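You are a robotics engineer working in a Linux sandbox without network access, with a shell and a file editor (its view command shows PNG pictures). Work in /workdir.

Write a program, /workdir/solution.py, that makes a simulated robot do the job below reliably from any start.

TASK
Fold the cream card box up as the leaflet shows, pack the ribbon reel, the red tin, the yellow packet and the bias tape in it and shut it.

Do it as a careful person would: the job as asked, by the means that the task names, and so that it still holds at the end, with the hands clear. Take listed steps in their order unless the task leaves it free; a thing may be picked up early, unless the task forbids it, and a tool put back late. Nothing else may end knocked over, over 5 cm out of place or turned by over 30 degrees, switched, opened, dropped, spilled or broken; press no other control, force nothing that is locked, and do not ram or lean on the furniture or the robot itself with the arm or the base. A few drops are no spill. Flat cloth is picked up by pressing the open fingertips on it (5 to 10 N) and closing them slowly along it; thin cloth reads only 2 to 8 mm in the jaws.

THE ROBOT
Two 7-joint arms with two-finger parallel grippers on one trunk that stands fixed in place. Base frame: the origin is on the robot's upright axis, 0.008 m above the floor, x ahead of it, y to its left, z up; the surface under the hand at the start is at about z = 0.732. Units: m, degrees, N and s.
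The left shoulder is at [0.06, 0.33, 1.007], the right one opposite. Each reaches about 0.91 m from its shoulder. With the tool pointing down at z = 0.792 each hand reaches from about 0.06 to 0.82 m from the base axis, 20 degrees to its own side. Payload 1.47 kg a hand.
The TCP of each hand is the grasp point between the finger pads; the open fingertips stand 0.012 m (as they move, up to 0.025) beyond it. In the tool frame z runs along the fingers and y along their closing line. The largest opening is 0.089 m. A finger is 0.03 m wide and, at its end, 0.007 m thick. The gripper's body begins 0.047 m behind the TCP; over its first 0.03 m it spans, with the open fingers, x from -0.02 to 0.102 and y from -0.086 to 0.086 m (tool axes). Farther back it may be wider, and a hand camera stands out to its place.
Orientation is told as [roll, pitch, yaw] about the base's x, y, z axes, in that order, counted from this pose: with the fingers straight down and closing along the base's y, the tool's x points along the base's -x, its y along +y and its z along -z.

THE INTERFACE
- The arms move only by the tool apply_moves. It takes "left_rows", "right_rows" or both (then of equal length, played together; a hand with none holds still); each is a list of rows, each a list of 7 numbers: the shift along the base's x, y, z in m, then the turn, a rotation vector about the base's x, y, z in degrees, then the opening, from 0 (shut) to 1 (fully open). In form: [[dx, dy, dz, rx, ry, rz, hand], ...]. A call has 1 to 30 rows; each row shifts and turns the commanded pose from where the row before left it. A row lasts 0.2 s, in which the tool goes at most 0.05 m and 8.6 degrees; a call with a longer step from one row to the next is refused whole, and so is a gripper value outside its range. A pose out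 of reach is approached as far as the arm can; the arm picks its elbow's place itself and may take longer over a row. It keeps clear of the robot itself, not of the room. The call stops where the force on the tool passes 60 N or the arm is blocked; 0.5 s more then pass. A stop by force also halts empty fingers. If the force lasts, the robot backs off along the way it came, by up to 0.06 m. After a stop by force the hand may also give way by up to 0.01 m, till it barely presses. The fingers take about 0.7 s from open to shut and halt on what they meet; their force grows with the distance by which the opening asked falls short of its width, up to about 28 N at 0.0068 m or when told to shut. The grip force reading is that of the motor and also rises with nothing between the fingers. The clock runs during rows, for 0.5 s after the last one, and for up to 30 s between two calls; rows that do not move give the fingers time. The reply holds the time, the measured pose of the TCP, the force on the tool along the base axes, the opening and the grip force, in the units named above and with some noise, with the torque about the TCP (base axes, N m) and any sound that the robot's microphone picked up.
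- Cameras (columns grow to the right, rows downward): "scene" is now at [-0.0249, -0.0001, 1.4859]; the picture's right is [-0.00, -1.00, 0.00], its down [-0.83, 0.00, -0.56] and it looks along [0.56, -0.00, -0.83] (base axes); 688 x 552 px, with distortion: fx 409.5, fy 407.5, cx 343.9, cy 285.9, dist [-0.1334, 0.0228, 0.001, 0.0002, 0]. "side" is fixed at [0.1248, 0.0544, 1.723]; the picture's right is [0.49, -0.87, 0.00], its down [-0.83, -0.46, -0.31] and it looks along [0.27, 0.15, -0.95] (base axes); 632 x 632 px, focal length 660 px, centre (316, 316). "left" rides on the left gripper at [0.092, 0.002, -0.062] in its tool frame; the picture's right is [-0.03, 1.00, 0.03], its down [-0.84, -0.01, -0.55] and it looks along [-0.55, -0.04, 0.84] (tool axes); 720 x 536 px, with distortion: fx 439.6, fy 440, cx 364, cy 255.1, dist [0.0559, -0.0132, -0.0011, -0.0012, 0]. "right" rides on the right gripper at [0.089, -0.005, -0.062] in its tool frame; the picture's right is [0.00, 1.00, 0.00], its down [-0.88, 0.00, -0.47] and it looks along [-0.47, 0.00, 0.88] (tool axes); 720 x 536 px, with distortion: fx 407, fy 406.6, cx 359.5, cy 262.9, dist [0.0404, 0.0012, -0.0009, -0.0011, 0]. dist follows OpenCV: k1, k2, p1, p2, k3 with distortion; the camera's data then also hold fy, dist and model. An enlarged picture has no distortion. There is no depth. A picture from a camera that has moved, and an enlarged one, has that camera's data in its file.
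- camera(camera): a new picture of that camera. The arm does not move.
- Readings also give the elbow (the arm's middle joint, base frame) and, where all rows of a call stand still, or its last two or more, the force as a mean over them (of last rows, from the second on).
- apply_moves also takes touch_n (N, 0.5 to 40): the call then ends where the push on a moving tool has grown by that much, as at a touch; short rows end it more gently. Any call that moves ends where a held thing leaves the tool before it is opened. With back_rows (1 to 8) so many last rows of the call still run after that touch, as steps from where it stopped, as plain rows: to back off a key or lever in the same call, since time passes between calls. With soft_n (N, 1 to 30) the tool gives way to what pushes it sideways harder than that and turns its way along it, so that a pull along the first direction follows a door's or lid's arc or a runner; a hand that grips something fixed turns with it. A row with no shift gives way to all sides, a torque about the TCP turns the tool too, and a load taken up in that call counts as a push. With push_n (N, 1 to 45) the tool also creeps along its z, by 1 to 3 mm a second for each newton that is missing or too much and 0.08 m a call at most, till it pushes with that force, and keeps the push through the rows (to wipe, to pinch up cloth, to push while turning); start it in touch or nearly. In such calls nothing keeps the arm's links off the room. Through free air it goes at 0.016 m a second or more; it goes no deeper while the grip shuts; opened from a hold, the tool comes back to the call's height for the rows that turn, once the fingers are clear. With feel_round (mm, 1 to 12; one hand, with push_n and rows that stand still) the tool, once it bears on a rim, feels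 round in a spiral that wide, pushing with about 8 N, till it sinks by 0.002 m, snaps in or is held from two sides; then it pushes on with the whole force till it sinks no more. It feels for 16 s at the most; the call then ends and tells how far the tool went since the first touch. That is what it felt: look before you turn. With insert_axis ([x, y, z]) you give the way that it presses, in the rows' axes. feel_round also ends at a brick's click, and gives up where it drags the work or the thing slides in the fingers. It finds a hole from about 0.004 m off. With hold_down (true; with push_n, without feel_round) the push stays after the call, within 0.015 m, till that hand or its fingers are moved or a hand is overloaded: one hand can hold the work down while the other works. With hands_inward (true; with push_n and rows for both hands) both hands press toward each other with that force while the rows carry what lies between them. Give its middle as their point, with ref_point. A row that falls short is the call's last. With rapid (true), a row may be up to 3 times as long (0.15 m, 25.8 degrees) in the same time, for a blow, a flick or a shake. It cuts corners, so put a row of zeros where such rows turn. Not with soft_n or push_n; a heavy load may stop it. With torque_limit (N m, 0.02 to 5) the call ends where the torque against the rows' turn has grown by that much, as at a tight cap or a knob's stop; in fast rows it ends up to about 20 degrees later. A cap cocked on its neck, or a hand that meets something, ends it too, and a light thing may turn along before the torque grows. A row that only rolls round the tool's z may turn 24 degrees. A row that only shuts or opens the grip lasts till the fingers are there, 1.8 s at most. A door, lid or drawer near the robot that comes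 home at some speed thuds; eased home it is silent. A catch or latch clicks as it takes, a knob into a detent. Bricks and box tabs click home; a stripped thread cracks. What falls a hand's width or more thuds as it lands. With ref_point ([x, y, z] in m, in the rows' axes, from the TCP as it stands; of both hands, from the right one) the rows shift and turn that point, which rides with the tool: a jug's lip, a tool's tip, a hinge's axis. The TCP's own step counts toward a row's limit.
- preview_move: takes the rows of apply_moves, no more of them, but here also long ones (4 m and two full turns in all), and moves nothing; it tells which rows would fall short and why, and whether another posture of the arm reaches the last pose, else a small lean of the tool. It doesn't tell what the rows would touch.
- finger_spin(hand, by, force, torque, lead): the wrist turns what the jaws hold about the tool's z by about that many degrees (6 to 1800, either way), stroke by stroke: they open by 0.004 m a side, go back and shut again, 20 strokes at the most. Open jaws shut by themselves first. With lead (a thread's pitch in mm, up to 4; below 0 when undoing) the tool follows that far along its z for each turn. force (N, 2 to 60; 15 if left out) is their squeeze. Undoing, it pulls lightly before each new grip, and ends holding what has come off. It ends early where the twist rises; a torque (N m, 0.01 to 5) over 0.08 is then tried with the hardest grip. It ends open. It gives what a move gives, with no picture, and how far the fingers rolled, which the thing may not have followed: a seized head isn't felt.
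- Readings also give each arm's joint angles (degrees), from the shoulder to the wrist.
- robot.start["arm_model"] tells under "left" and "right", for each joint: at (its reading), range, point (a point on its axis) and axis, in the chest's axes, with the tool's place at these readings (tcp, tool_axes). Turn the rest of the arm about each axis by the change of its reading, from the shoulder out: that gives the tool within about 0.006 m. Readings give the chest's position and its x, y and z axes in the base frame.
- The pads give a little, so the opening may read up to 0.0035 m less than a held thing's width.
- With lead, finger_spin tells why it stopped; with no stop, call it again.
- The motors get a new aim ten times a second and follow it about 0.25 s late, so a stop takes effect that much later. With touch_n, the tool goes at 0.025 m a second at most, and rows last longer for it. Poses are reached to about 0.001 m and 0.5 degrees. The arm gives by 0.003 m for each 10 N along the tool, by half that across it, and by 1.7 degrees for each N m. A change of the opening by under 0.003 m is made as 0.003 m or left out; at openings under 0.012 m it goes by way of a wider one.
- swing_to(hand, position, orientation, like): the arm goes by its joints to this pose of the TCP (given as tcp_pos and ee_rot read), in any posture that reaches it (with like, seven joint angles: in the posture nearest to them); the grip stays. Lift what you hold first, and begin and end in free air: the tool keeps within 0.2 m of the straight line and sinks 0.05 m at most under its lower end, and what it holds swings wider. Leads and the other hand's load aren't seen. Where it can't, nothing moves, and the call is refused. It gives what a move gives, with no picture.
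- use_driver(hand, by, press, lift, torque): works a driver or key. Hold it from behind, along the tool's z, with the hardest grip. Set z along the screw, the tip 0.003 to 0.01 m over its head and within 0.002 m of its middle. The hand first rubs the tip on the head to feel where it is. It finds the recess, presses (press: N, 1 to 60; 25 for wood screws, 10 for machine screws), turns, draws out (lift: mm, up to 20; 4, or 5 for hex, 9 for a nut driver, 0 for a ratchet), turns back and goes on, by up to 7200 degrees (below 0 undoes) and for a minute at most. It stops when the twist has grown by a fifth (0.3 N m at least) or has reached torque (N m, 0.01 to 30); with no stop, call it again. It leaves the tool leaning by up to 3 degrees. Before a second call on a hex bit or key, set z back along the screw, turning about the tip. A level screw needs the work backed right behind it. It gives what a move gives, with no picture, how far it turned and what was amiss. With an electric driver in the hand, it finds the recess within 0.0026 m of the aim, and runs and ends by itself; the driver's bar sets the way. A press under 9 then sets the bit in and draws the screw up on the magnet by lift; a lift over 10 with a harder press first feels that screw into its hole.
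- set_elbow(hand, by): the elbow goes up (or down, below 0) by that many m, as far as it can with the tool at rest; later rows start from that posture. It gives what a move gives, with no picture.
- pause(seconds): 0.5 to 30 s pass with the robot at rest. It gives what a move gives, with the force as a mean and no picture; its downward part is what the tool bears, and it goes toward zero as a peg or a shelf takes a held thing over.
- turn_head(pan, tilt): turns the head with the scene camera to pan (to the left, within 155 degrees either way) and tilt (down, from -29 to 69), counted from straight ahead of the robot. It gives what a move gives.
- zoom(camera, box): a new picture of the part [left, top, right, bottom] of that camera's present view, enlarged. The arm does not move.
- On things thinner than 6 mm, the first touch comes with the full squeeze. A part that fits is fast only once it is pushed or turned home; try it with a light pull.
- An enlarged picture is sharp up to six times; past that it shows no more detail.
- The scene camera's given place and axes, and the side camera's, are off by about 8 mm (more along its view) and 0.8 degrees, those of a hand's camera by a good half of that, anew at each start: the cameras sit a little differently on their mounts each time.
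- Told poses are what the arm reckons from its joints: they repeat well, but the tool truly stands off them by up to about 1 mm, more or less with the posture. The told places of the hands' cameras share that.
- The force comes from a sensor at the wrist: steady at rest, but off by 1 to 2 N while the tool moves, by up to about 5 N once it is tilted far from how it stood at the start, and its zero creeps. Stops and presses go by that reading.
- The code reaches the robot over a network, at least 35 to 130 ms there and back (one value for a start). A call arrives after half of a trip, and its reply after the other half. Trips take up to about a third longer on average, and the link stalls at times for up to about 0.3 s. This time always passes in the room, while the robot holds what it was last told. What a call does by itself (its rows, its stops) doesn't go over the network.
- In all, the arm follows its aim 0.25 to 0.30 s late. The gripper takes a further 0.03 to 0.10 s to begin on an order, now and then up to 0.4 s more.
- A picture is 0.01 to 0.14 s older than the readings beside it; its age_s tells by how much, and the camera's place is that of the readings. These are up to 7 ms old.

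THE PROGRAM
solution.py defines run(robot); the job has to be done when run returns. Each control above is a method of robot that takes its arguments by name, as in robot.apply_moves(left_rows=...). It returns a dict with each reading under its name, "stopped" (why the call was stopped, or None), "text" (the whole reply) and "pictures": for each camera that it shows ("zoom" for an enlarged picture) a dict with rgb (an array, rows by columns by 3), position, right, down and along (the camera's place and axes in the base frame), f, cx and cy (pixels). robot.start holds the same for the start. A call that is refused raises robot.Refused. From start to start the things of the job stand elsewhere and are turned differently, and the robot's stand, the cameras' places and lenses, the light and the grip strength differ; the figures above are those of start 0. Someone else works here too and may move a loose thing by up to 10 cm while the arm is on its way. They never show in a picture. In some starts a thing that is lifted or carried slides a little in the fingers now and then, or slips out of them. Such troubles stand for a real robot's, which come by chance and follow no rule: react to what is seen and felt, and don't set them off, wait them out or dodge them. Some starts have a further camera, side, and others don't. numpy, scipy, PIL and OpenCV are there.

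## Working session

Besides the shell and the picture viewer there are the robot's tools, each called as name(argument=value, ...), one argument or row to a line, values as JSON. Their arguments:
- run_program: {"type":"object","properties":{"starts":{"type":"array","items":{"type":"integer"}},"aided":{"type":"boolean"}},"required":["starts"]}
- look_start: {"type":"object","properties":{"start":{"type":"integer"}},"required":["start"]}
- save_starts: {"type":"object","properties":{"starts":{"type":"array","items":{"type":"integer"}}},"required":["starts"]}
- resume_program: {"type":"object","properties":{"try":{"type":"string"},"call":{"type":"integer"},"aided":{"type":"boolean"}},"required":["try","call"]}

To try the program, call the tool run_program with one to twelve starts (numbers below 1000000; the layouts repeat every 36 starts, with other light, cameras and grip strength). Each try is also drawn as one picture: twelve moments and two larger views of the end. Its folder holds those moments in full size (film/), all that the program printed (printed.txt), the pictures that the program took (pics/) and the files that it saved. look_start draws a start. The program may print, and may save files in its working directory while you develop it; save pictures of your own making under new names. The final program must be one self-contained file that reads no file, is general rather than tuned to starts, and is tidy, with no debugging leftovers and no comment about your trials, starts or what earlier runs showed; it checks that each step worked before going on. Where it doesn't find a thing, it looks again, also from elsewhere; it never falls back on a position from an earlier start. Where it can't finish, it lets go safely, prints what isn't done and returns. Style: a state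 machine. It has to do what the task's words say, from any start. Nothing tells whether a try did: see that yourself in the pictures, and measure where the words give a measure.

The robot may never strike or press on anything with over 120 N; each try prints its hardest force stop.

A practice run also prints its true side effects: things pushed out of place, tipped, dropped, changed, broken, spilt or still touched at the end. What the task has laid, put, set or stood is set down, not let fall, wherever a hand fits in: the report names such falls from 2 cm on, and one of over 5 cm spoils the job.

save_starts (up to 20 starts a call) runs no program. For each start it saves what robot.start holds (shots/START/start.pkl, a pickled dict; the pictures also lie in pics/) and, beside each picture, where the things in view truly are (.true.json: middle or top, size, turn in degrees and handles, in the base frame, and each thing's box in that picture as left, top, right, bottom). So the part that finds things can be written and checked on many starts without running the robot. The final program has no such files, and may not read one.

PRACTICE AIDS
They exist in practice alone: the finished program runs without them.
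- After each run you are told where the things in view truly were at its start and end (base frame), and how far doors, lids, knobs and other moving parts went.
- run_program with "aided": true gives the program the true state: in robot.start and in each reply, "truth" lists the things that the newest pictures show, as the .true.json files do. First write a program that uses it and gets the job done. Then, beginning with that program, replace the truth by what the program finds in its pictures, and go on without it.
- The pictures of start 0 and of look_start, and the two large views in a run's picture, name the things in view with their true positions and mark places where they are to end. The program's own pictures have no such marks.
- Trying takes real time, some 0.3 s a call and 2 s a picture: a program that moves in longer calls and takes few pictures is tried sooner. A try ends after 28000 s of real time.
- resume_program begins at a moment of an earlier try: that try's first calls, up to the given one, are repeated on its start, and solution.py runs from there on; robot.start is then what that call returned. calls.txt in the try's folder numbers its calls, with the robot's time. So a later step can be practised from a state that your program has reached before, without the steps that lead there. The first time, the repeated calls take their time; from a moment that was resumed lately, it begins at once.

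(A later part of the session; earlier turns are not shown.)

```bash
cd /workdir && cat src/c_arms.py src/d_plan.py
```

```text
# ---------------------------------------------------------------- the arms

OPEN, SHUT = 88.9, 0.0
UPRIGHT = np.zeros(3)
SHOULDER = {LEFT: np.array([60.0, 330.0, 1007.0]), RIGHT: np.array([60.0, -330.0, 1007.0])}
JOINT_GIVE = np.array([1.3, 0.85, 0.7, 1.15, 2.5, 2.15, 2.0]) * 1e-6
TOOL_GIVE = 0.135
MAX_ROWS = 30


def tip_length(opening):
    """How far the fingertips stand beyond the TCP; the fingers swing on links."""
    return np.sqrt(55 ** 2 - (opening / 2 - 9) ** 2) - 30


def wrist_twist(hand, position, facing):
    """How far the hand is turned from facing away from its shoulder."""
    return wrap(facing - bearing(position - SHOULDER[hand]))


def within_reach(hand, position, reach):
    """The position, drawn toward the shoulder if it is too far off."""
    arm = (position - SHOULDER[hand]) * (1, 1, 0)
    return position - arm * max(0, 1 - reach / span(arm))


class Pose(namedtuple("Pose", "position facing lean opening")):
    """A TCP pose.  The hand's camera is on the side that it faces; lean is a
    level vector, in degrees, toward which the wrist leans over the fingers."""

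    @classmethod
    def from_readings(cls, readings, hand):
        axes = Rotation.from_euler("xyz", readings[hand + "_ee_rot"], degrees=True).as_matrix()
        lean = heading(bearing(axes[:, 2])) * np.degrees(np.arctan2(span(axes[:, 2]), axes[2, 2]))
        facing = bearing(-axes[:, 0] @ turn(np.cross(UP, lean), 1))
        return cls(1000 * np.array(readings[hand + "_tcp_pos"]), facing, lean,
                   1000 * readings[hand + "_width"])

    @property
    def axes(self):
        return turn(np.cross(UP, self.lean), 1) @ turn(UP, self.facing) @ np.diag([1, -1, -1])

    def shifted(self, shift):
        return self._replace(position=self.position + shift)

    def no_lower_than(self, z):
        return self.shifted(UP * max(0, z - self.position[2]))


class Tip(namedtuple("Tip", "frame facing opening lean aside", defaults=(SHUT, UPRIGHT, 0.0))):
    """A spot level with the fingertips, aside along the closing line, guided in some frame."""

    def at(self, point, **changes):
        tip = self._replace(**changes)
        pose = Pose(tip.frame.point(point), tip.frame.yaw + tip.facing,
                    tip.frame.vector(tip.lean), tip.opening)
        return pose.shifted(-pose.axes @ (0, tip.aside, tip_length(tip.opening)))

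    def where(self, pose):
        return self.frame.local(pose.position + pose.axes @ (0, self.aside, tip_length(self.opening)))


class Arms:
    """Moves the hands along lists of poses and keeps track of what was last commanded."""

    def __init__(self, robot):
        self.robot, self.start = robot, robot.start
        self.readings = dict(robot.start)
        self.aim = {hand: self.pose(hand) for hand in HANDS}
        self.carrying = False
        self.clicks = 0

    def call(self, control, **arguments):
        try:
            reply = getattr(self.robot, control)(**arguments)
        except self.robot.Refused as refusal:
            raise Setback(f"{control} was refused: {refusal}") from refusal
        self.readings.update(reply)
        for hand in HANDS:
            if hand + "_mean force" in reply:
                self.readings[hand + "_force"] = reply[hand + "_mean force"]
        self.clicks += str(reply.get("heard")).count("click")
        return reply

    def pose(self, hand):
        return Pose.from_readings(self.readings, hand)

    def force(self, hand):
        return np.array(self.readings[hand + "_force"])

    def compliance(self, hand):
        """How far the hand gives way to a force, in mm/N, in the arm's present posture."""
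        model = self.start["arm_model"][hand]
        turns = np.subtract(self.readings[hand + "_joint angles"], model["at"])
        frame, origin, joints = np.array(self.start["chest axes"]).T, np.zeros(3), []
        for axis, point, angle in zip(model["axis"], 1000 * np.array(model["point"]), turns):
            pivot = origin + frame @ point
            joints.append((frame @ axis, pivot))
            frame = frame @ turn(axis, angle)
            origin = pivot - frame @ point
        tcp = origin + frame @ model["tcp"] * 1000
        jacobian = np.array([np.cross(axis, tcp - pivot) for axis, pivot in joints])
        along = self.pose(hand).axes[:, 2]
        return (jacobian.T * JOINT_GIVE) @ jacobian + TOOL_GIVE * (np.eye(3) + np.outer(along, along))

    def against(self, hand, pose, force):
        """What to command so that the hand stands at the pose while that force acts on it."""
        return pose.shifted(-self.compliance(hand) @ force)

    def resync(self, hand):
        self.aim[hand] = self.pose(hand)._replace(opening=self.aim[hand].opening)

    def track(self, hand, path, pace, swivel):
        """One pose for each row; turns go the way round that the wrist allows."""
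        poses = [self.aim[hand]]
        for goal in path:
            start = poses[-1]
            shift, tilt = goal.position - start.position, goal.lean - start.lean
            spin = wrap(goal.facing - start.facing)
            if abs(spin) > 30:
                twist = (wrist_twist(hand, goal.position, goal.facing)
                         - wrist_twist(hand, start.position, start.facing))
                spin = twist + wrap(spin - twist)
            rows = max(np.linalg.norm(shift) / pace, np.hypot(spin, span(tilt)) / swivel)
            for share in np.linspace(0, 1, max(1, int(np.ceil(rows - 1e-6))) + 1)[1:]:
                poses.append(Pose(start.position + share * shift, start.facing + share * spin,
                                  start.lean + share * tilt, goal.opening))
        return poses[1:]

    def rows(self, hand, poses):
        return [[*((b.position - a.position) / 1000).tolist(),
                 *Rotation.from_matrix(b.axes @ a.axes.T).as_rotvec(degrees=True).tolist(),
                 float(np.clip(b.opening / OPEN, 0, 1))]
                for a, b in zip([self.aim[hand]] + poses, poses)]

    def move_both(self, paths, pace=40, swivel=8, settle=0, **options):
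        """Play the hands' paths together, then stand for some rows.  True if a touch ended it."""
        tracks = {hand: self.track(hand, path, pace, swivel) for hand, path in paths.items()}
        count, played = max(map(len, tracks.values())) + settle, 0
        tracks = {hand: track + track[-1:] * (count - len(track)) for hand, track in tracks.items()}
        while played < count:
            rows = {hand + "_rows": self.rows(hand, track[played:played + MAX_ROWS])
                    for hand, track in tracks.items()}
            reply = self.call("apply_moves", **rows, **options)
            stop = re.search(r"stopped in row (\d+)", reply["text"])
            played = min(count, played + (int(stop[1]) if stop else MAX_ROWS))
            for hand, track in tracks.items():
                self.aim[hand] = track[played - 1]
            if reply["stopped"]:
                if self.take_stop(reply, list(paths)):
                    return True
            elif "out of reach" in reply["text"]:
                self.take_shortfall(paths)
        return False

    def move(self, hand, path, **options):
        return self.move_both({hand: path}, **options)

    def take_stop(self, reply, moving):
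        """A stop resets the commanded poses, and so may also end the other hand's press."""
        slack = {hand: [self.aim[hand]] for hand in HANDS
                 if hand not in moving and self.lag(hand) > 8 and np.linalg.norm(self.force(hand)) < 8}
        for hand in moving + list(slack):
            self.resync(hand)
        touched = "as much as was asked" in reply["text"]
        if not touched and (self.carrying or "held thing left" not in reply["text"]):
            raise Setback(f"the move was stopped: {reply['stopped']}")
        if slack:
            self.move_both(slack, pace=5)
        return touched

    def take_shortfall(self, moving):
        short = [hand for hand in moving if self.lag(hand) > 15]
        for hand in moving:
            self.resync(hand)
        if short:
            raise Setback(f"the {short[0]} hand could not get there")

    def lag(self, hand):
        return np.linalg.norm(self.pose(hand).position - self.aim[hand].position)

    def rise(self, hand, z):
        self.move(hand, [self.aim[hand].no_lower_than(z)])

    def travel(self, hand, goal, z):
        """Go up to height z, across, and down to a goal in free air."""
        above = goal.no_lower_than(z)
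        self.move(hand, [self.aim[hand].no_lower_than(z)] * 2 + [above], settle=1)
        if self.lag(hand) > 1.5:
            self.resync(hand)
        if np.linalg.norm(goal.position - self.aim[hand].position) > 0.1:
            self.move(hand, [goal], pace=20)

    def stand_aside(self, hand):
        """Swing the hand beside its shoulder, out of the head's view and with the elbow up."""
        side = np.sign(SHOULDER[hand][1])
        self.call("swing_to", hand=hand, position=[0.28, 0.47 * side, 1.02],
                  orientation=[0, 0, -90 * side], like=[-33, -44, 0, 145, 0, 79, 57])
        self.resync(hand)


# ---------------------------------------------------------------- planning the table

# Zones are lists of rectangles in the box frame: half width in u, least and greatest v.
# reaches: a hand, a point that it works at, its facing there, its greatest distance from the shoulder.
# supports: a point, and how far inside the free table top it has to lie.
Stage = namedtuple("Stage", "card work reaches supports")
TRAY_STAGE = Stage(
    card=[(143, -142, 158), (100, -212, 0), (130, 0, 335)],
    work=[(165, -160, 160), (100, -205, 0), (35, -228, 0)],
    reaches=[(RIGHT, (86, -48), -90, 690), (RIGHT, (0, -30), -90, 640), (RIGHT, (-86, -48), -90, 690),
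             (LEFT, (130, 40), 90, 690), (LEFT, (0, 45), 90, 640), (LEFT, (-100, 38), 90, 690)],
    supports=[((0, -60), 85), ((0, 60), 85), ((0, -138), 50), ((0, 200), 20),
              ((165, -160), 15), ((165, 0), 15), ((165, 160), 15), ((130, 280), 15), ((65, 335), 10)])
LID_STAGE = Stage(
    card=[(95, -110, 135), (130, 135, 335)],
    work=[(155, 200, 280), (35, 0, 355)],
    reaches=[(RIGHT, (0, 168), -90, 650), (LEFT, (90, 238), 90, 690), (LEFT, (-90, 238), 90, 690),
             (LEFT, (0, 380), 0, 690), (LEFT, (0, 0), 0, 690)],
    supports=[((0, -60), 85), ((0, 60), 85), ((0, 168), 60), ((0, 280), 30),
              ((100, -90), 20), ((155, 140), 15), ((155, 280), 15), ((65, 355), 10)])
MAX_TWIST = 158
MIN_REACH, UPRIGHT_REACH = 270, 670


def outside(zone, place, points):
    """How far points lie outside a zone; place is x, y, z and yaw, each a number or an array."""
    x, y, _, yaw = place
    dx, dy = points[..., 0] - x, points[..., 1] - y
    u, v = dx * cos(yaw) + dy * sin(yaw), dy * cos(yaw) - dx * sin(yaw)
    return np.min([np.hypot(np.maximum(abs(u) - half, 0), v - np.clip(v, low, high))
                   for half, low, high in zone], axis=0)


def clearance(stage, box, place, points):
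    """How clear points stay of sliding the box to a place and of working on it there."""
    way = [[a + share * (b - a) for a, b in zip(box, place)] for share in np.linspace(0, 1, 6)]
    return np.min([outside(stage.work, place, points)]
                  + [outside(stage.card, step, points) for step in way], axis=0)


def choose_place(stage, box, room, items):
    """Where the box should lie for a stage: in reach, on the table, with little to clear away."""
    grid = np.mgrid[330:700:10, -150:300:10, -45:46:5].reshape(3, -1)
    x, y, yaw = np.c_[(box.x, box.y, box.yaw), grid]

    def spot(u, v):
        return np.stack([x + u * cos(yaw) - v * sin(yaw), y + u * sin(yaw) + v * cos(yaw), 0 * x], -1)

    fault = sum(np.maximum(margin - WORKSPACE.read(room, spot(*point)), 0)
                for point, margin in stage.supports)
    for hand, point, facing, reach in stage.reaches:
        distance = span(spot(*point) - SHOULDER[hand])
        fault += abs(distance - np.clip(distance, MIN_REACH, reach))
        fault += 5 * np.maximum(abs(wrist_twist(hand, spot(*point), yaw + facing)) - MAX_TWIST, 0)
    slide = np.hypot(x - box.x, y - box.y) + 2 * abs(yaw - box.yaw)
    cost = 10 * fault + 0.3 * slide + 40 * (slide > 0) + abs(yaw - 5)
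    for item in items:
        cost += 40 * (clearance(stage, box, (x, y, box.z, yaw), item.centre) < item.length / 2 + 8)
    best = cost.argmin()
    return Frame(x[best], y[best], box.z, yaw[best])


def choose_parking(item, others, room, clear):
    """A free spot on the table for an item; clear tells each cell's distance from the box's way."""
    cells = WORKSPACE.points(item.centre[2])
    distance = span(cells - SHOULDER[RIGHT])
    fault = np.maximum(item.length / 2 + 25 - clear, 0) + 3 * np.maximum(60 - room, 0)
    fault += abs(distance - np.clip(distance, MIN_REACH, UPRIGHT_REACH - 20))
    for other in others:
        fault += np.maximum((item.length + other.length) / 2 + 35 - span(cells - other.centre), 0)
    cost = 20 * fault + span(cells - item.centre)
    return cells[np.unravel_index(cost.argmin(), cost.shape)]


Grasp = namedtuple("Grasp", "facing pitch width opening")


def choose_grasp(item, others, room, walls):
    """How to take an item so that the fingers have space; walls gives the distance from the box."""
    if item.name in ROUND:
        options = [(facing, item.width) for facing in range(0, 360, 15)]
    else:
        options = [(item.yaw + quarter, item.length if quarter % 180 else item.width)
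                   for quarter in range(0, 360, 90)]
    excess = max(0, span(item.centre - SHOULDER[RIGHT]) - UPRIGHT_REACH)
    ranked = []
    for facing, width in options:
        twist = wrist_twist(RIGHT, item.centre, facing)
        pitch = -min(35, excess / 3.5 / cos(twist)) if abs(twist) < 60 and excess > 15 else 0
        short = max(0, excess - 15 + 3.5 * pitch * cos(twist))
        hand = Frame(*item.centre, facing)
        for gap in (12, 8, 5):
            opening = min(OPEN, width + 2 * gap)
            fingers = hand.point([(x, side * (opening / 2 + y), 0)
                                  for x in (-15, 0, 15) for y in (0, 13) for side in (1, -1)])
            space = min([walls(fingers).min()] + [other.distance(fingers).min() for other in others])
            cost = (30 * max(0, 5 - space) + 10 * short + 10 * max(0, abs(twist) - MAX_TWIST)
                    + 2 * max(0, -25 - WORKSPACE.read(room, hand.point([(110, 0, 0)]))[0])
                    + 3 * (width - opening) + 100 * (width > item.width) + 0.1 * abs(twist + 90))
            ranked.append((cost, Grasp(facing, pitch, width, opening)))
    return min(ranked)[1]
```

```bash
cd /workdir && cat src/e_eyes.py
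```

```text
# ---------------------------------------------------------------- keeping track of things

CLEAR_HEIGHT = 130
FACING = {LEFT: 90, RIGHT: -90}
HEAD_POSES = ((0, 56), (20, 52), (-20, 52), (0, 42))


class Bench:
    """What is known of the table, the box and the items, and the looks that keep it true."""

    def __init__(self, arms):
        self.arms = arms
        self.cameras, self.folds, self.items = {}, {}, {}
        self.box = Frame(520, 100, TABLE_Z, 0)
        self.room = None
        self.head_poses = itertools.cycle(HEAD_POSES)

    def view(self, camera):
        return View(self.cameras[camera], self.arms.call("camera", camera=camera)["pictures"][camera])

    def close_up(self, scene, radius):
        """An enlarged picture of the box from the head."""
        pixels = scene.project(self.box.point([(0, 60, 0) + radius * heading(a) for a in range(0, 360, 30)]))
        corners = np.clip([pixels.min(0), pixels.max(0)], 0, scene.rgb.shape[1::-1])
        reply = self.arms.call("zoom", camera=SCENE, box=corners.astype(int).ravel().tolist())
        return View(scene.camera, reply["pictures"]["zoom"])

    def turn_head(self):
        pan, tilt = next(self.head_poses)
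        self.arms.call("turn_head", pan=pan, tilt=tilt)

    def view_from(self, hand, position, facing):
        facing += np.clip(twist := wrist_twist(hand, position, facing), -MAX_TWIST, MAX_TWIST) - twist
        pose = Pose(within_reach(hand, position, UPRIGHT_REACH), facing, UPRIGHT, OPEN)
        self.arms.travel(hand, pose, self.box.z + CLEAR_HEIGHT)
        return self.view(hand)

    def overview(self):
        for hand in HANDS:
            self.arms.stand_aside(hand)
        return self.view(SCENE)

    def survey(self):
        """Find the flat blank, calibrate the cameras on it, feel its height and map the table."""
        self.cameras = {SCENE: Camera(1), LEFT: Camera(0.6), RIGHT: Camera(0.6)}
        scene = self.overview()
        self.box = search_box(scene, Frame(520, 100, TABLE_Z, 0), {}, 350, 180)
        if fit_box(scene, self.box, {}).match.share < 0.3:
            raise Setback("the blank is not in view")
        views = [self.close_up(scene, 330)]
        for hand, v, facing in ((RIGHT, -150, -90), (LEFT, 150, -70), (LEFT, 130, 90)):
            views.append(self.view_from(hand, self.box.point((-30, v, 210)), self.box.yaw + facing))
        matches = [view.match(sight_box(view, self.box, {}, 45, 3).box, {}, 8) for view in views]
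        self.box, _ = calibrate([match for match in matches if match.share > 0.3], self.box, 30)
        box = self.box._replace(z=self.feel_height())
        for reach in (8, 3):
            matches = [view.match(self.box, {}, reach) for view in views]
            self.box, misfit = calibrate([match for match in matches if match.share], box, 0.1)
        if misfit > 1.5 or sum(match.share > 0.3 for match in matches) < 3:
            raise Setback("the views of the blank disagree")
        self.room = map_table(scene, self.box)
        self.spot_items(scene, SLOTS)

    def feel_height(self):
        tip = Tip(self.box, FACING[LEFT])
        self.arms.travel(LEFT, tip.at((-30, 50, 25)), self.box.z + CLEAR_HEIGHT)
        if not self.arms.move(LEFT, [tip.at((-30, 50, -20))], pace=3, touch_n=3):
            raise Setback("the finger did not meet the blank")
        height = self.box.z + tip.where(self.arms.pose(LEFT))[2] - CARD
        self.arms.rise(LEFT, height + CLEAR_HEIGHT)
        return height

    def spot_items(self, scene, names):
        """Rough places of items from the head, which is turned if one does not show."""
        grid = Grid((550, 0), 500, 2)
        on_table = WORKSPACE.read(self.room, grid.xy) > -5
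        for _ in HEAD_POSES:
            found = {name: find_item(scene, name, self.box.z, grid, on_table) for name in names}
            for name, item in found.items():
                if item:
                    self.items[name] = item._replace(length=USUAL_SIZE[name][0], width=USUAL_SIZE[name][1])
            names = [name for name, item in found.items() if not item]
            if not names:
                return
            self.turn_head()
            scene = self.view(SCENE)
        raise Setback("cannot see the " + " or the ".join(names))

    def locate(self, hand, v):
        """Find the box exactly, from a hand that stands over its middle line."""
        for _ in range(3):
            view = self.view_from(hand, self.box.point((0, v, 190)), self.box.yaw + FACING[hand])
            box, match, doubt = sight_box(view, self.box, self.folds, 110, 21)
            if match.share < 0.2 or doubt > 3:
                break
            shift, self.box = span(np.subtract(box, self.box)), box
            if shift < 20:
                return view
        raise Setback("the box is not where it was")

    def find_again(self):
        """Look for the box from the head, with both hands out of the way."""
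        scene = self.overview()
        box, match, _ = sight_box(scene, self.box, self.folds, 200, 60)
        if match.share > 0.2:
            self.box = box

    def rest_height(self, point):
        inside = outside([(85, -80, 80)], self.box, point) == 0
        return self.box.z + CARD * inside

    def measure_items(self, view):
        """Update the items that show whole near where they were; give their names."""
        seen = []
        for name, known in self.items.items():
            grid = Grid(known.centre, 150, 1)
            item = find_item(view, name, self.rest_height(known.centre), grid,
                             WORKSPACE.read(self.room, grid.xy) > -5)
            if item and item.whole and view.shows(item.centre + UP * ITEM_HEIGHT, item.length / 2 + 4):
                self.items[name] = item
                seen.append(name)
        return seen

    def others(self, name):
        return [item for item in self.items.values() if item.name != name]

    def from_walls(self, points):
        """Level distance of points from the parts of the box that stand up."""
        if "front" not in self.folds:
            return np.full(len(points), 100.0)
        local = self.box.local(points)
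        tray = abs(np.maximum(abs(local[:, 0]) - 86, abs(local[:, 1]) - 78)) - 4
        return np.minimum(tray, outside([(88, 140, 320)], self.box, points))
```

```bash
cd /workdir && cat src/f_job.py
```

```text
# ---------------------------------------------------------------- the job

WALL_TOP = 57
SET_TIME = 8
SLOTS = {REEL: (28, 40), TAPE: (-39, 33), TIN: (-33, -37), PACKET: (37, -31)}


class State(Enum):
    SURVEY = "finding the blank and the items"
    PLACE_BLANK = "laying the blank within reach"
    SIDES = "folding up the sides"
    BACK_EARS = "folding in the back ears"
    FRONT_EARS = "folding in the front ears"
    FRONT_WALL = "folding up the front wall"
    INNER_WALL = "rolling the inner wall into its slots"
    PLACE_TRAY = "bringing the lid within reach"
    WINGS = "folding up the lid's wings"
    FLAP = "folding up the lid's flap"
    PACK = "packing the items"
    SHUT = "shutting the lid"
    DONE = "done"


class Job:
    """The state machine: each state's method does a step, checks it and names the next state."""

    def __init__(self, robot):
        self.arms = Arms(robot)
        self.bench = Bench(self.arms)
        self.seats = {}
        self.packed = []

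    @property
    def box(self):
        return self.bench.box

    def run(self, state=State.SURVEY):
        setbacks, upset = Counter(), False
        while state is not State.DONE:
            try:
                if upset:
                    self.recover(state)
                state, upset = getattr(self, state.name.lower())(), False
            except Setback as setback:
                print(f"Setback in {state.value}: {setback}.")
                setbacks[state] += 1
                upset = True
                if setbacks[state] > (8 if state is State.PACK else 4):
                    return self.give_up(state)
        print("The box is folded, packed and shut.")

    def recover(self, state):
        self.let_go()
        if state is State.SURVEY:
            self.bench.turn_head()
        else:
            self.bench.find_again()

    def give_up(self, state):
        with contextlib.suppress(Setback):
            self.let_go()
        states = list(State)
        print("Not done:", ", ".join(left.value for left in states[states.index(state):-1]) + ".")

    def let_go(self):
        """Set down what is held, take the load off the box and draw the hands up and apart."""
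        if self.arms.carrying:
            self.set_down(self.arms.aim[RIGHT].position[2] - self.box.z)
        for hand in HANDS:
            self.unload(hand)
        for hand in HANDS:
            above = self.arms.aim[hand].no_lower_than(self.box.z + 220)
            self.arms.move(hand, [above.shifted(20 * heading(self.box.yaw + FACING[hand]))], pace=20)
            self.arms.resync(hand)

    # ------------------------------------------------------------ shared moves

    def travel(self, hand, goal):
        self.arms.travel(hand, goal, self.box.z + CLEAR_HEIGHT)

    def against(self, hand, pose, force):
        return self.arms.against(hand, pose, self.box.vector(force))

    def force(self, hand):
        return self.arms.force(hand) @ turn(UP, self.box.yaw)

    def hold(self, hand, v, lean, load, height=CARD):
        """Pin the box down with shut fingers on its middle line, leaning away from the other hand."""
        tip = Tip(self.box, FACING[hand], SHUT, lean * heading(FACING[hand]))
        seat = np.array([0, v, height + 13 * sin(lean)])
        self.travel(hand, tip.at(seat + 5 * UP))
        self.seats[hand] = tip.at(seat)
        self.brace(hand, (0, 0, load))
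        if abs(tip.where(self.arms.pose(hand))[2] - seat[2]) > 6:
            raise Setback("the holding hand is not on the box")

    def brace(self, hand, force):
        """Press on the seat, ready for the sideways push of the other hand."""
        self.arms.move(hand, [self.against(hand, self.seats[hand], force)], pace=5, settle=2)

    def unload(self, hand):
        if hand in self.seats:
            self.arms.move(hand, [self.seats.pop(hand)], pace=5, settle=2)

    def pin(self, hand, v, lean, load, watch):
        """Hold the box with one hand while the other watches that it is where it should be."""
        other = LEFT if hand == RIGHT else RIGHT
        self.bench.locate(other, watch)
        aimed_at = self.box.point((0, v, 0))
        self.hold(hand, v, lean, load)
        self.bench.locate(other, watch)
        if span(self.box.point((0, v, 0)) - aimed_at) > 8:
            raise Setback("the box moved before it was held")

    def withdraw(self, hand, v):
        self.unload(hand)
        self.travel(hand, Tip(self.box, FACING[hand]).at((0, v, CLEAR_HEIGHT)))

    # ------------------------------------------------------------ folding

    def pry(self, hand, pad, hinge, outward, length, angle, squeeze):
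        """Push a pad on a flat panel's edge, toward its crease, and swing it up by friction.

        The crease then keeps the edge high enough for a finger to get under it.
        """
        def at(radius, height, push=0, support=0):
            return self.against(hand, pad.at(hinge + radius * outward + height * UP),
                                push * outward + support * UP)

        self.travel(hand, at(length + 6, 5))
        self.arms.move(hand, [at(length + 6, 0, 0, 4), at(length + 2, 0, 1, 4), at(length - 1, 0, squeeze, 3)],
                       pace=3, settle=2)
        contact = pad.where(self.arms.pose(hand)) - hinge
        radius, path = min(contact @ outward, length + 1), []
        for a in range(4, angle + 1, 4):
            bend = min(a / 15, 1) * 210 / length
            path.append(at(radius * cos(a), contact[2] + radius * sin(a),
                           squeeze * cos(a) + bend * sin(a), squeeze * sin(a) - bend * cos(a)))
        self.arms.move(hand, path)
        self.arms.move(hand, [at((length + 3) * cos(0.8 * angle), (length + 3) * sin(0.8 * angle)),
                              at(length + 6, length * sin(0.4 * angle))])

    def fold_up(self, name, along, length, overfold=None):
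        """Stand a panel up with the left hand.  An overfold (angle, force) makes it stay upright."""
        panel = PANELS[name]
        outward = heading(panel.outward)
        facing = 0 if panel.outward == 90 else 90
        hinge = np.array([*panel.hinge, 0]) + along * heading(facing)
        pad = Tip(self.box, facing, OPEN, 3 * outward, OPEN / 2 * sin(facing - panel.outward))
        pitch = 15 * heading(facing) if overfold else UPRIGHT
        lever = length - 12

        def at(radius, height, pitched=0):
            return pad.at(hinge + radius * outward + height * UP, lean=pad.lean + pitched * pitch)

        def on_face(a, gap=0):
            return at(lever * cos(a) + 1.5 * sin(a), 1.5 + gap + lever * sin(a) - 1.5 * cos(a), 1)

        self.pry(LEFT, pad, hinge, outward, length, 48, 15)
        self.arms.move(LEFT, [at(length + 5, length * sin(18) - 12)]
                       + [at((length - 6) * cos(a), (length - 6) * sin(a) - 10) for a in (20, 30, 40)]
                       + [at(length * cos(a) - 3, length * sin(a) - 10.5, (a - 40) / 50)
                          for a in range(50, 91, 10)], settle=2)
        if self.force(LEFT) @ outward < 1.8:
            raise Setback("the panel did not come up")
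        if overfold:
            top, press = overfold
            self.arms.move(LEFT, [self.against(LEFT, on_face(a), np.interp(a, (133, top), (5, press))
                                               * (sin(a) * outward - cos(a) * UP))
                                  for a in (100, 110, 120, 128, *np.linspace(134, top, 4))], settle=2)
            self.arms.call("pause", seconds=SET_TIME)
            self.arms.move(LEFT, [on_face(a, 2) for a in range(top, 59, -10)])
        else:
            self.arms.move(LEFT, [at(length, 35)])

    def fold_ear(self, hand, su, sv):
        """Sweep an ear round its corner, then pinch it against its side so that it stays in."""
        tip = Tip(self.box, FACING[hand])

        def at(inward, beyond, opening, height=22):
            return tip.at((su * (86.5 - inward), sv * (78.2 + beyond), height), opening=opening)

        self.travel(hand, at(-52, 55, SHUT, 9))
        self.arms.move(hand, [at(44 * sin(a) - 14, 44 * cos(a) + 16, SHUT, 9 + 8 * sin(a))
                              for a in range(0, 79, 13)], pace=10, settle=2)
        self.arms.move(hand, [at(20, 25, 20), at(10, 25, 40)] + [at(0, 25, 60)] * 3 + [at(0, -30, 60)],
                       pace=10, settle=2)
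        self.arms.move(hand, [at(0, -30, opening) for opening in (45, 30, 20, 12)], settle=2)
        self.arms.move(hand, [at(0, -30, opening) for opening in (30, 45, 60, 60)]
                       + [at(0, 20, 60), at(0, 20, 60, 100)], pace=20)

    def survey(self):
        self.bench.survey()
        return State.PLACE_BLANK

    def place_blank(self):
        place = self.make_room(TRAY_STAGE, LID_STAGE)
        if place != self.box:
            self.withdraw(RIGHT, -200)
            self.bench.locate(LEFT, 130)
            self.carry_blank(place)
            self.bench.locate(LEFT, 130)
            self.check_place(place)
        return State.SIDES

    def sides(self):
        self.withdraw(RIGHT, -200)
        self.pin(RIGHT, -30, 25, 42, watch=130)
        for su in (FAR, NEAR):
            if ("side", su) not in self.bench.folds:
                self.brace(RIGHT, (-6 * su, 0, 42))
                self.fold_up(("side", su), 38, 53.2, overfold=(146, 17))
                self.bench.folds["side", su] = 87
                self.bench.locate(LEFT, 130)
        return State.BACK_EARS

    def back_ears(self):
        if RIGHT not in self.seats:
            self.pin(RIGHT, -30, 25, 42, watch=130)
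        self.fold_ears(LEFT, BACK)
        self.withdraw(RIGHT, -200)
        return State.FRONT_EARS

    def front_ears(self):
        self.hold_for_front()
        self.fold_ears(RIGHT, FRONT)
        return State.FRONT_WALL

    def fold_ears(self, hand, sv):
        for su in (FAR, NEAR):
            if ("ear", su, sv) not in self.bench.folds:
                self.fold_ear(hand, su, sv)
                self.bench.folds["ear", su, sv] = 91
                self.bench.locate(hand, 130 * sv)

    def hold_for_front(self):
        if LEFT not in self.seats:
            self.pin(LEFT, 45, 20, 40, watch=-130)

    def front_wall(self):
        """Raise the front wall; it is too long to pry, so its last panel is pried first."""
        self.hold_for_front()
        self.brace(LEFT, (0, 5, 40))
        outward = heading(-90)
        pad = Tip(self.box, 0, OPEN, 3 * outward, OPEN / 2)

        def at(radius, angle, drop):
            return pad.at((0, -81.5 - radius * cos(angle), radius * sin(angle) - drop))

        self.pry(RIGHT, pad, 138 * outward, outward, 54.2, 56, 14)
        self.arms.move(RIGHT, [at(116, 0, -2)] * 2 + [at(103, a, 12) for a in range(10, 81, 5)], settle=2)
        self.arms.move(RIGHT, [at(116, a, 0) for a in (60, 45, 30)])
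        self.bench.folds.update(front=35, rim=10, inner=10)
        return State.INNER_WALL

    def inner_wall(self):
        """Push the wall upright, roll its inner part over the ears and press till the tabs click.

        The open hand is canted: its low finger does the rolling and keeps the
        wall in, while its high finger comes down on the rim.
        """
        self.hold_for_front()
        low_finger = Tip(self.box, -81, OPEN, 32 * heading(9), -48)

        def at(v, height, push=0, press=0):
            return self.against(RIGHT, low_finger.at((8, v, height)), (0, push, press))

        def rolling(angle):
            radius = np.interp(angle, (90, 165), (37, 47))
            return at(-64.5 + radius * sin(angle), 61 + radius * cos(angle) + 3 * sin(angle))

        clicks = self.arms.clicks
        self.travel(RIGHT, at(-205, 45))
        self.arms.move(RIGHT, [at(-98 - 97 * cos(a), 3 + 97 * sin(a)) for a in range(40, 91, 10)]
                       + [at(-98 + 44 * sin(a), 57.5 + 44 * cos(a)) for a in range(15, 61, 15)], pace=10)
        self.arms.move(RIGHT, [at(-40, 71.5), at(-22, 69.5)], pace=6, settle=1)
        self.arms.move(RIGHT, [at(-26.5, 68.5)], settle=2)
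        self.brace(LEFT, (0, -7, 40))
        self.arms.move(RIGHT, [rolling(a) for a in range(90, 166, 5)], pace=4)
        self.arms.move(RIGHT, [at(-60, 13, 10)], pace=2, settle=4)
        self.arms.move(RIGHT, [at(-60, 10, 9, 10), at(-60, 8, 7, 32), at(-60, 7, 3, 44)], pace=2, settle=14)
        self.arms.move(RIGHT, [at(-59, 9), at(-55, 20), at(-50, 70)], pace=5)
        if self.arms.clicks - clicks < 2:
            raise Setback("the tabs did not click into their slots")
        self.bench.folds.update(front=90, rim=90, inner=90)
        self.withdraw(LEFT, 200)
        return State.PLACE_TRAY

    def place_tray(self):
        place = self.make_room(LID_STAGE)
        if place != self.box:
            self.bench.locate(RIGHT, -130)
            self.draw_tray(place)
            self.bench.locate(RIGHT, -130)
            self.check_place(place)
        return State.WINGS

    def wings(self):
        self.pin(RIGHT, 168, 25, 38, watch=310)
        for su in (FAR, NEAR):
            if ("wing", su) not in self.bench.folds:
                self.brace(RIGHT, (-6 * su, 0, 38))
                self.fold_up(("wing", su), 238, 45, overfold=(151, 5))
                self.bench.folds["wing", su] = 91
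                self.bench.locate(LEFT, 310)
        self.unload(RIGHT)
        return State.FLAP

    def flap(self):
        """The flap is left springy, so that it will bear on the front wall and keep the lid shut."""
        self.pin(RIGHT, 146, 25, 38, watch=310)
        self.brace(RIGHT, (0, -6, 38))
        self.fold_up("flap", 0, 45)
        self.bench.folds["flap"] = 45
        self.bench.locate(LEFT, 310)
        self.withdraw(RIGHT, -100)
        return State.PACK

    # ------------------------------------------------------------ moving the box

    def make_room(self, *stages):
        """Choose the box's place for the first stage, and park the items that are in its way."""
        bench, moves, start = self.bench, [], self.box
        for stage in stages:
            place = choose_place(stage, start, bench.room, bench.items.values())
            moves.append((stage, start, place))
            start = place
        clear = np.min([clearance(*move, WORKSPACE.xy) for move in moves], axis=0)
        for name in SLOTS:
            item = bench.items[name]
            if clearance(*moves[0], item.centre) < item.length / 2 + 8:
                self.arms.stand_aside(LEFT)
                self.park(name, clear)
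        return moves[0][2]

    def way_to(self, place):
        steps = max(span(np.subtract(place, self.box)) / 8, abs(place.yaw - self.box.yaw) / 2, 1)
        return [self.box.toward(place, share) for share in np.linspace(0, 1, int(steps) + 2)[1:]]

    def check_place(self, place):
        if span(np.subtract(place, self.box)) > 15 or abs(place.yaw - self.box.yaw) > 5:
            raise Setback("the box did not follow the hand")

    def carry_blank(self, place):
        """Clamp the flat blank lightly between a pad of each hand, edge to edge, and slide it."""
        edges = {LEFT: np.array([-123, 138.1, 0]), RIGHT: np.array([-83, -192.2, 0])}
        outward = {hand: heading(FACING[hand]) for hand in HANDS}
        pads = {hand: Tip(self.box, 0, OPEN, 3 * outward[hand], -OPEN / 2 * outward[hand][1]) for hand in HANDS}

        def play(steps, **options):
            self.arms.move_both({hand: [
                self.arms.against(hand, pads[hand].at(edges[hand] + gap * outward[hand] + height * UP, frame=box),
                                  box.vector(push * outward[hand] + support * UP))
                for box, gap, height, push, support in steps] for hand in HANDS}, **options)

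        for hand in HANDS:
            self.travel(hand, pads[hand].at(edges[hand] + 5 * outward[hand] + 6 * UP))
        play([(self.box, 5, 0, 0, 3), (self.box, 2, 0, 1, 3), (self.box, -0.5, 0, 6, 2)], pace=3, settle=3)
        for _ in range(2):
            edges = {hand: pads[hand].where(self.arms.pose(hand)) for hand in HANDS}
            play([(self.box, 0, 1.2, 5.5, 0)], settle=3)
        way = self.way_to(place)
        for first in range(0, len(way), 6):
            if min(self.force(hand) @ outward[hand] for hand in HANDS) < 1.5:
                raise Setback("the blank is not between the pads")
            play([(box, 0, 0.5, 5.5, 0) for box in way[first:first + 6]], settle=2)
            self.bench.box = way[first:first + 6][-1]
        play([(place, 0, 0.5, 0, 0), (place, 4, 0.5, 0, 0), (place, 5, 12, 0, 0)], pace=4)

    def draw_tray(self, place):
        """Take the tray by its front wall and slide it."""
        tip, grip = Tip(self.box, 0, 6), (0, -78, 35)
        self.travel(RIGHT, tip.at(grip, opening=40))
        self.arms.move(RIGHT, [tip.at(grip)], settle=4)
        if self.arms.pose(RIGHT).opening < 6.5:
            self.arms.move(RIGHT, [tip.at(grip, opening=40)], settle=2)
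            raise Setback("the front wall is not in the fingers")
        self.arms.move(RIGHT, [tip.at(grip, frame=box) for box in self.way_to(place)], settle=1)
        self.bench.box = place
        self.arms.move(RIGHT, [tip.at(grip, frame=place, opening=40)], settle=2)

    # ------------------------------------------------------------ moving the items

    def plan_grasp(self, name):
        bench = self.bench
        return choose_grasp(bench.items[name], bench.others(name), bench.room, bench.from_walls)

    def pick(self, name):
        """Look at an item from close by, till it is seen to stay put, and take it."""
        bench = self.bench
        view = bench.view_from(RIGHT, bench.items[name].centre + 120 * UP, self.plan_grasp(name).facing)
        for _ in range(4):
            if name not in bench.measure_items(view):
                bench.spot_items(bench.overview(), [name])
            item, grasp = bench.items[name], self.plan_grasp(name)
            tip = Tip(Frame(*item.centre, grasp.facing), 0, grasp.width, grasp.pitch * heading(0))
            low = tip.at((0, 0, 4 + 15 * abs(sin(grasp.pitch))))._replace(opening=grasp.opening)
            self.travel(RIGHT, low.shifted(60 * UP))
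            view = bench.view(RIGHT)
            if name in bench.measure_items(view) and span(bench.items[name].centre - item.centre) < 4:
                break
        else:
            raise Setback(f"the {name} cannot be seen from close by")
        self.arms.move(RIGHT, [low.shifted(25 * UP)], pace=20)
        if self.arms.move(RIGHT, [low], pace=5, touch_n=5):
            raise Setback(f"the fingers met something beside the {name}")
        self.arms.move(RIGHT, [low._replace(opening=grasp.width - 10)], settle=3)
        if self.arms.pose(RIGHT).opening < grasp.width - 8:
            self.arms.move(RIGHT, [low], settle=2)
            raise Setback(f"the {name} is not in the fingers")
        self.arms.carrying = True
        return tip, tip.where(low)

    def carry(self, name, goal):
        """Carry the held item low, but over the box's walls, to above a goal, and set it down."""
        start, path = self.arms.aim[RIGHT], []
        goal = goal._replace(opening=start.opening)
        for pose in [start] * 2 + self.arms.track(RIGHT, [goal], 20, 8):
            over_box = "front" in self.bench.folds and outside([(90, -85, 335)], self.box, pose.position) < 95
            path.append(pose.shifted(UP * (WALL_TOP + 12 if over_box else 32)))
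        self.arms.move(RIGHT, path, pace=20, settle=1)
        if self.arms.pose(RIGHT).opening < start.opening + 2:
            raise Setback(f"the {name} slipped out of the fingers")
        self.set_down(path[-1].position[2] - goal.position[2] + 4)

    def set_down(self, depth):
        """Lower the held item till it stands on something, and open just enough to leave it."""
        aim = self.arms.aim[RIGHT]
        self.arms.carrying = False
        if self.arms.pose(RIGHT).opening > aim.opening + 2:
            self.arms.move(RIGHT, [aim.shifted(-depth * UP)], pace=5, touch_n=4)
            loose = self.arms.aim[RIGHT]._replace(opening=self.arms.pose(RIGHT).opening + 9)
            self.arms.move(RIGHT, [loose], settle=3)
            self.arms.move(RIGHT, [loose.shifted(70 * UP)], pace=20)

    def park(self, name, clear):
        bench = self.bench
        tip, grip = self.pick(name)
        item = bench.items[name]
        spot = choose_parking(item, bench.others(name), bench.room, clear)
        spin = 0
        if name not in ROUND:
            spin = wrap(bearing(spot - SHOULDER[RIGHT]) - 90 - item.yaw, 180)
        self.carry(name, tip.at(grip, frame=Frame(*spot, tip.frame.yaw + spin)))
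        bench.items[name] = item._replace(centre=spot, yaw=item.yaw + spin)

    def is_packed(self, name):
        return outside([(70, -58, 62)], self.box, self.bench.items[name].centre) == 0

    def pack(self):
        """Move one item; the state comes again till a look into the box shows all four."""
        bench = self.bench
        seen = bench.measure_items(bench.locate(RIGHT, -60))
        unsure = [name for name in SLOTS if self.is_packed(name) and name not in seen]
        if unsure:
            bench.spot_items(bench.overview(), unsure)
        name = next((name for name in SLOTS if not self.is_packed(name)), None)
        if name is None:
            return State.SHUT
        grasp = self.plan_grasp(name)
        if grasp.pitch or grasp.width > bench.items[name].width:
            self.park(name, clearance(LID_STAGE, self.box, self.box, WORKSPACE.xy))
        else:
            tip, grip = self.pick(name)
            slot = Frame(*self.box.point((*SLOTS[name], CARD)), self.box.yaw + FACING[RIGHT])
            self.carry(name, tip.at(grip, frame=slot))
            bench.items[name] = bench.items[name]._replace(centre=np.array(slot[:3]), yaw=slot.yaw)
        return State.PACK

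    # ------------------------------------------------------------ shutting

    def shut(self):
        """The left hand swings the lid over and lowers it while the right tucks the flap in."""
        self.bench.locate(LEFT, 310)
        self.hold(RIGHT, -67, 38, 22, height=WALL_TOP)
        self.swing_lid()
        self.tuck_flap()
        self.press_lid()
        self.bench.overview()
        return State.DONE

    def lid_finger(self, v, height, lean):
        """Pose for the outer face of the left hand's leading finger."""
        return Tip(self.box, 0, OPEN, lean * heading(90), 51).at((0, v, height))

    def on_lid(self, along, slope, lean=25, hinge=82):
        return self.lid_finger(hinge - along * cos(slope) + 1.5 * sin(slope),
                               54.3 + along * sin(slope) + 1.5 * cos(slope), lean)

    def swing_lid(self):
        """Push back wall and lid upright by the flap, then slide onto the lid and tip it forward."""
        def under_flap(wall, lid, flap, along):
            lid, flap = wall + lid, wall + lid + flap
            return self.lid_finger(
                81.6 + 52.9 * cos(wall) + 153.2 * cos(lid) + along * cos(flap) + 1.5 * sin(flap),
                1.5 + 52.9 * sin(wall) + 153.2 * sin(lid) + along * sin(flap) - 1.5 * cos(flap), 20)

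        def on_arc(radius, slope, lean):
            return self.lid_finger(82 - radius * cos(slope), 54.4 + radius * sin(slope), lean)

        self.travel(LEFT, self.lid_finger(335, 14, 20))
        self.arms.move(LEFT, [self.lid_finger(312, 14, 20)]
                       + [under_flap(a, min(a, 12), 52, 20) for a in (2, 5, 10, 15, 20, 25, 30)])
        self.arms.move(LEFT, [under_flap(a, 15, 60, 18) for a in range(35, 86, 5)], settle=3)
        self.arms.move(LEFT, [on_arc(164, *step) for step in ((70, 27), (65, 34), (60, 41), (56, 48), (53, 55))],
                       settle=2)
        self.arms.move(LEFT, [on_arc(134, 52, 53)], pace=10, settle=1)
        self.arms.move(LEFT, [self.on_lid(*step) for step in
                              ((128, 50, 45), (114, 49, 38), (100, 47, 31), (84, 45), (84, 42), (84, 38))], settle=3)
        if np.linalg.norm(self.force(LEFT)) > 8:
            raise Setback("the lid is caught on a wall")

    def tuck_flap(self):
        """The left hand straddles the back corner, which frees the right to push the flap in."""
        holder = Tip(self.box, FACING[RIGHT], SHUT, 38 * heading(FACING[RIGHT]))

        def straddle(lean):
            return Tip(self.box, 0, OPEN, lean * heading(90), -OPEN / 2).at((0, 92, 44))

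        def pusher(v, height):
            return holder.at((0, v, height), lean=UPRIGHT)

        self.unload(RIGHT)
        self.arms.move(RIGHT, [holder.at((0, -69, 72)), holder.at((0, -150, 72))])
        self.arms.move(LEFT, [self.on_lid(84, 32, hinge=85), self.on_lid(85, 26, hinge=88), straddle(25)],
                       pace=5, settle=3)
        self.arms.move(RIGHT, [pusher(-135, 68)])
        self.arms.move(RIGHT, [pusher(-113, 68), pusher(-95, 58), pusher(-79, 58)], pace=5, settle=2)
        self.arms.move(LEFT, [straddle(13)], swivel=1, settle=2)
        self.arms.move(RIGHT, [pusher(-165, 70)])
        self.arms.move(LEFT, [straddle(16).shifted(self.box.vector((0, 8, 16))), self.lid_finger(120, 150, 20),
                              self.lid_finger(200, 250, 0)])

    def press_lid(self):
        tip = Tip(self.box, FACING[RIGHT])
        self.travel(RIGHT, tip.at((0, -50, 80)))
        self.arms.move(RIGHT, [tip.at((0, -50, WALL_TOP - 3))], pace=5, settle=10)
        self.arms.move(RIGHT, [tip.at((0, -50, CLEAR_HEIGHT))])


def run(robot):
    Job(robot).run()
```

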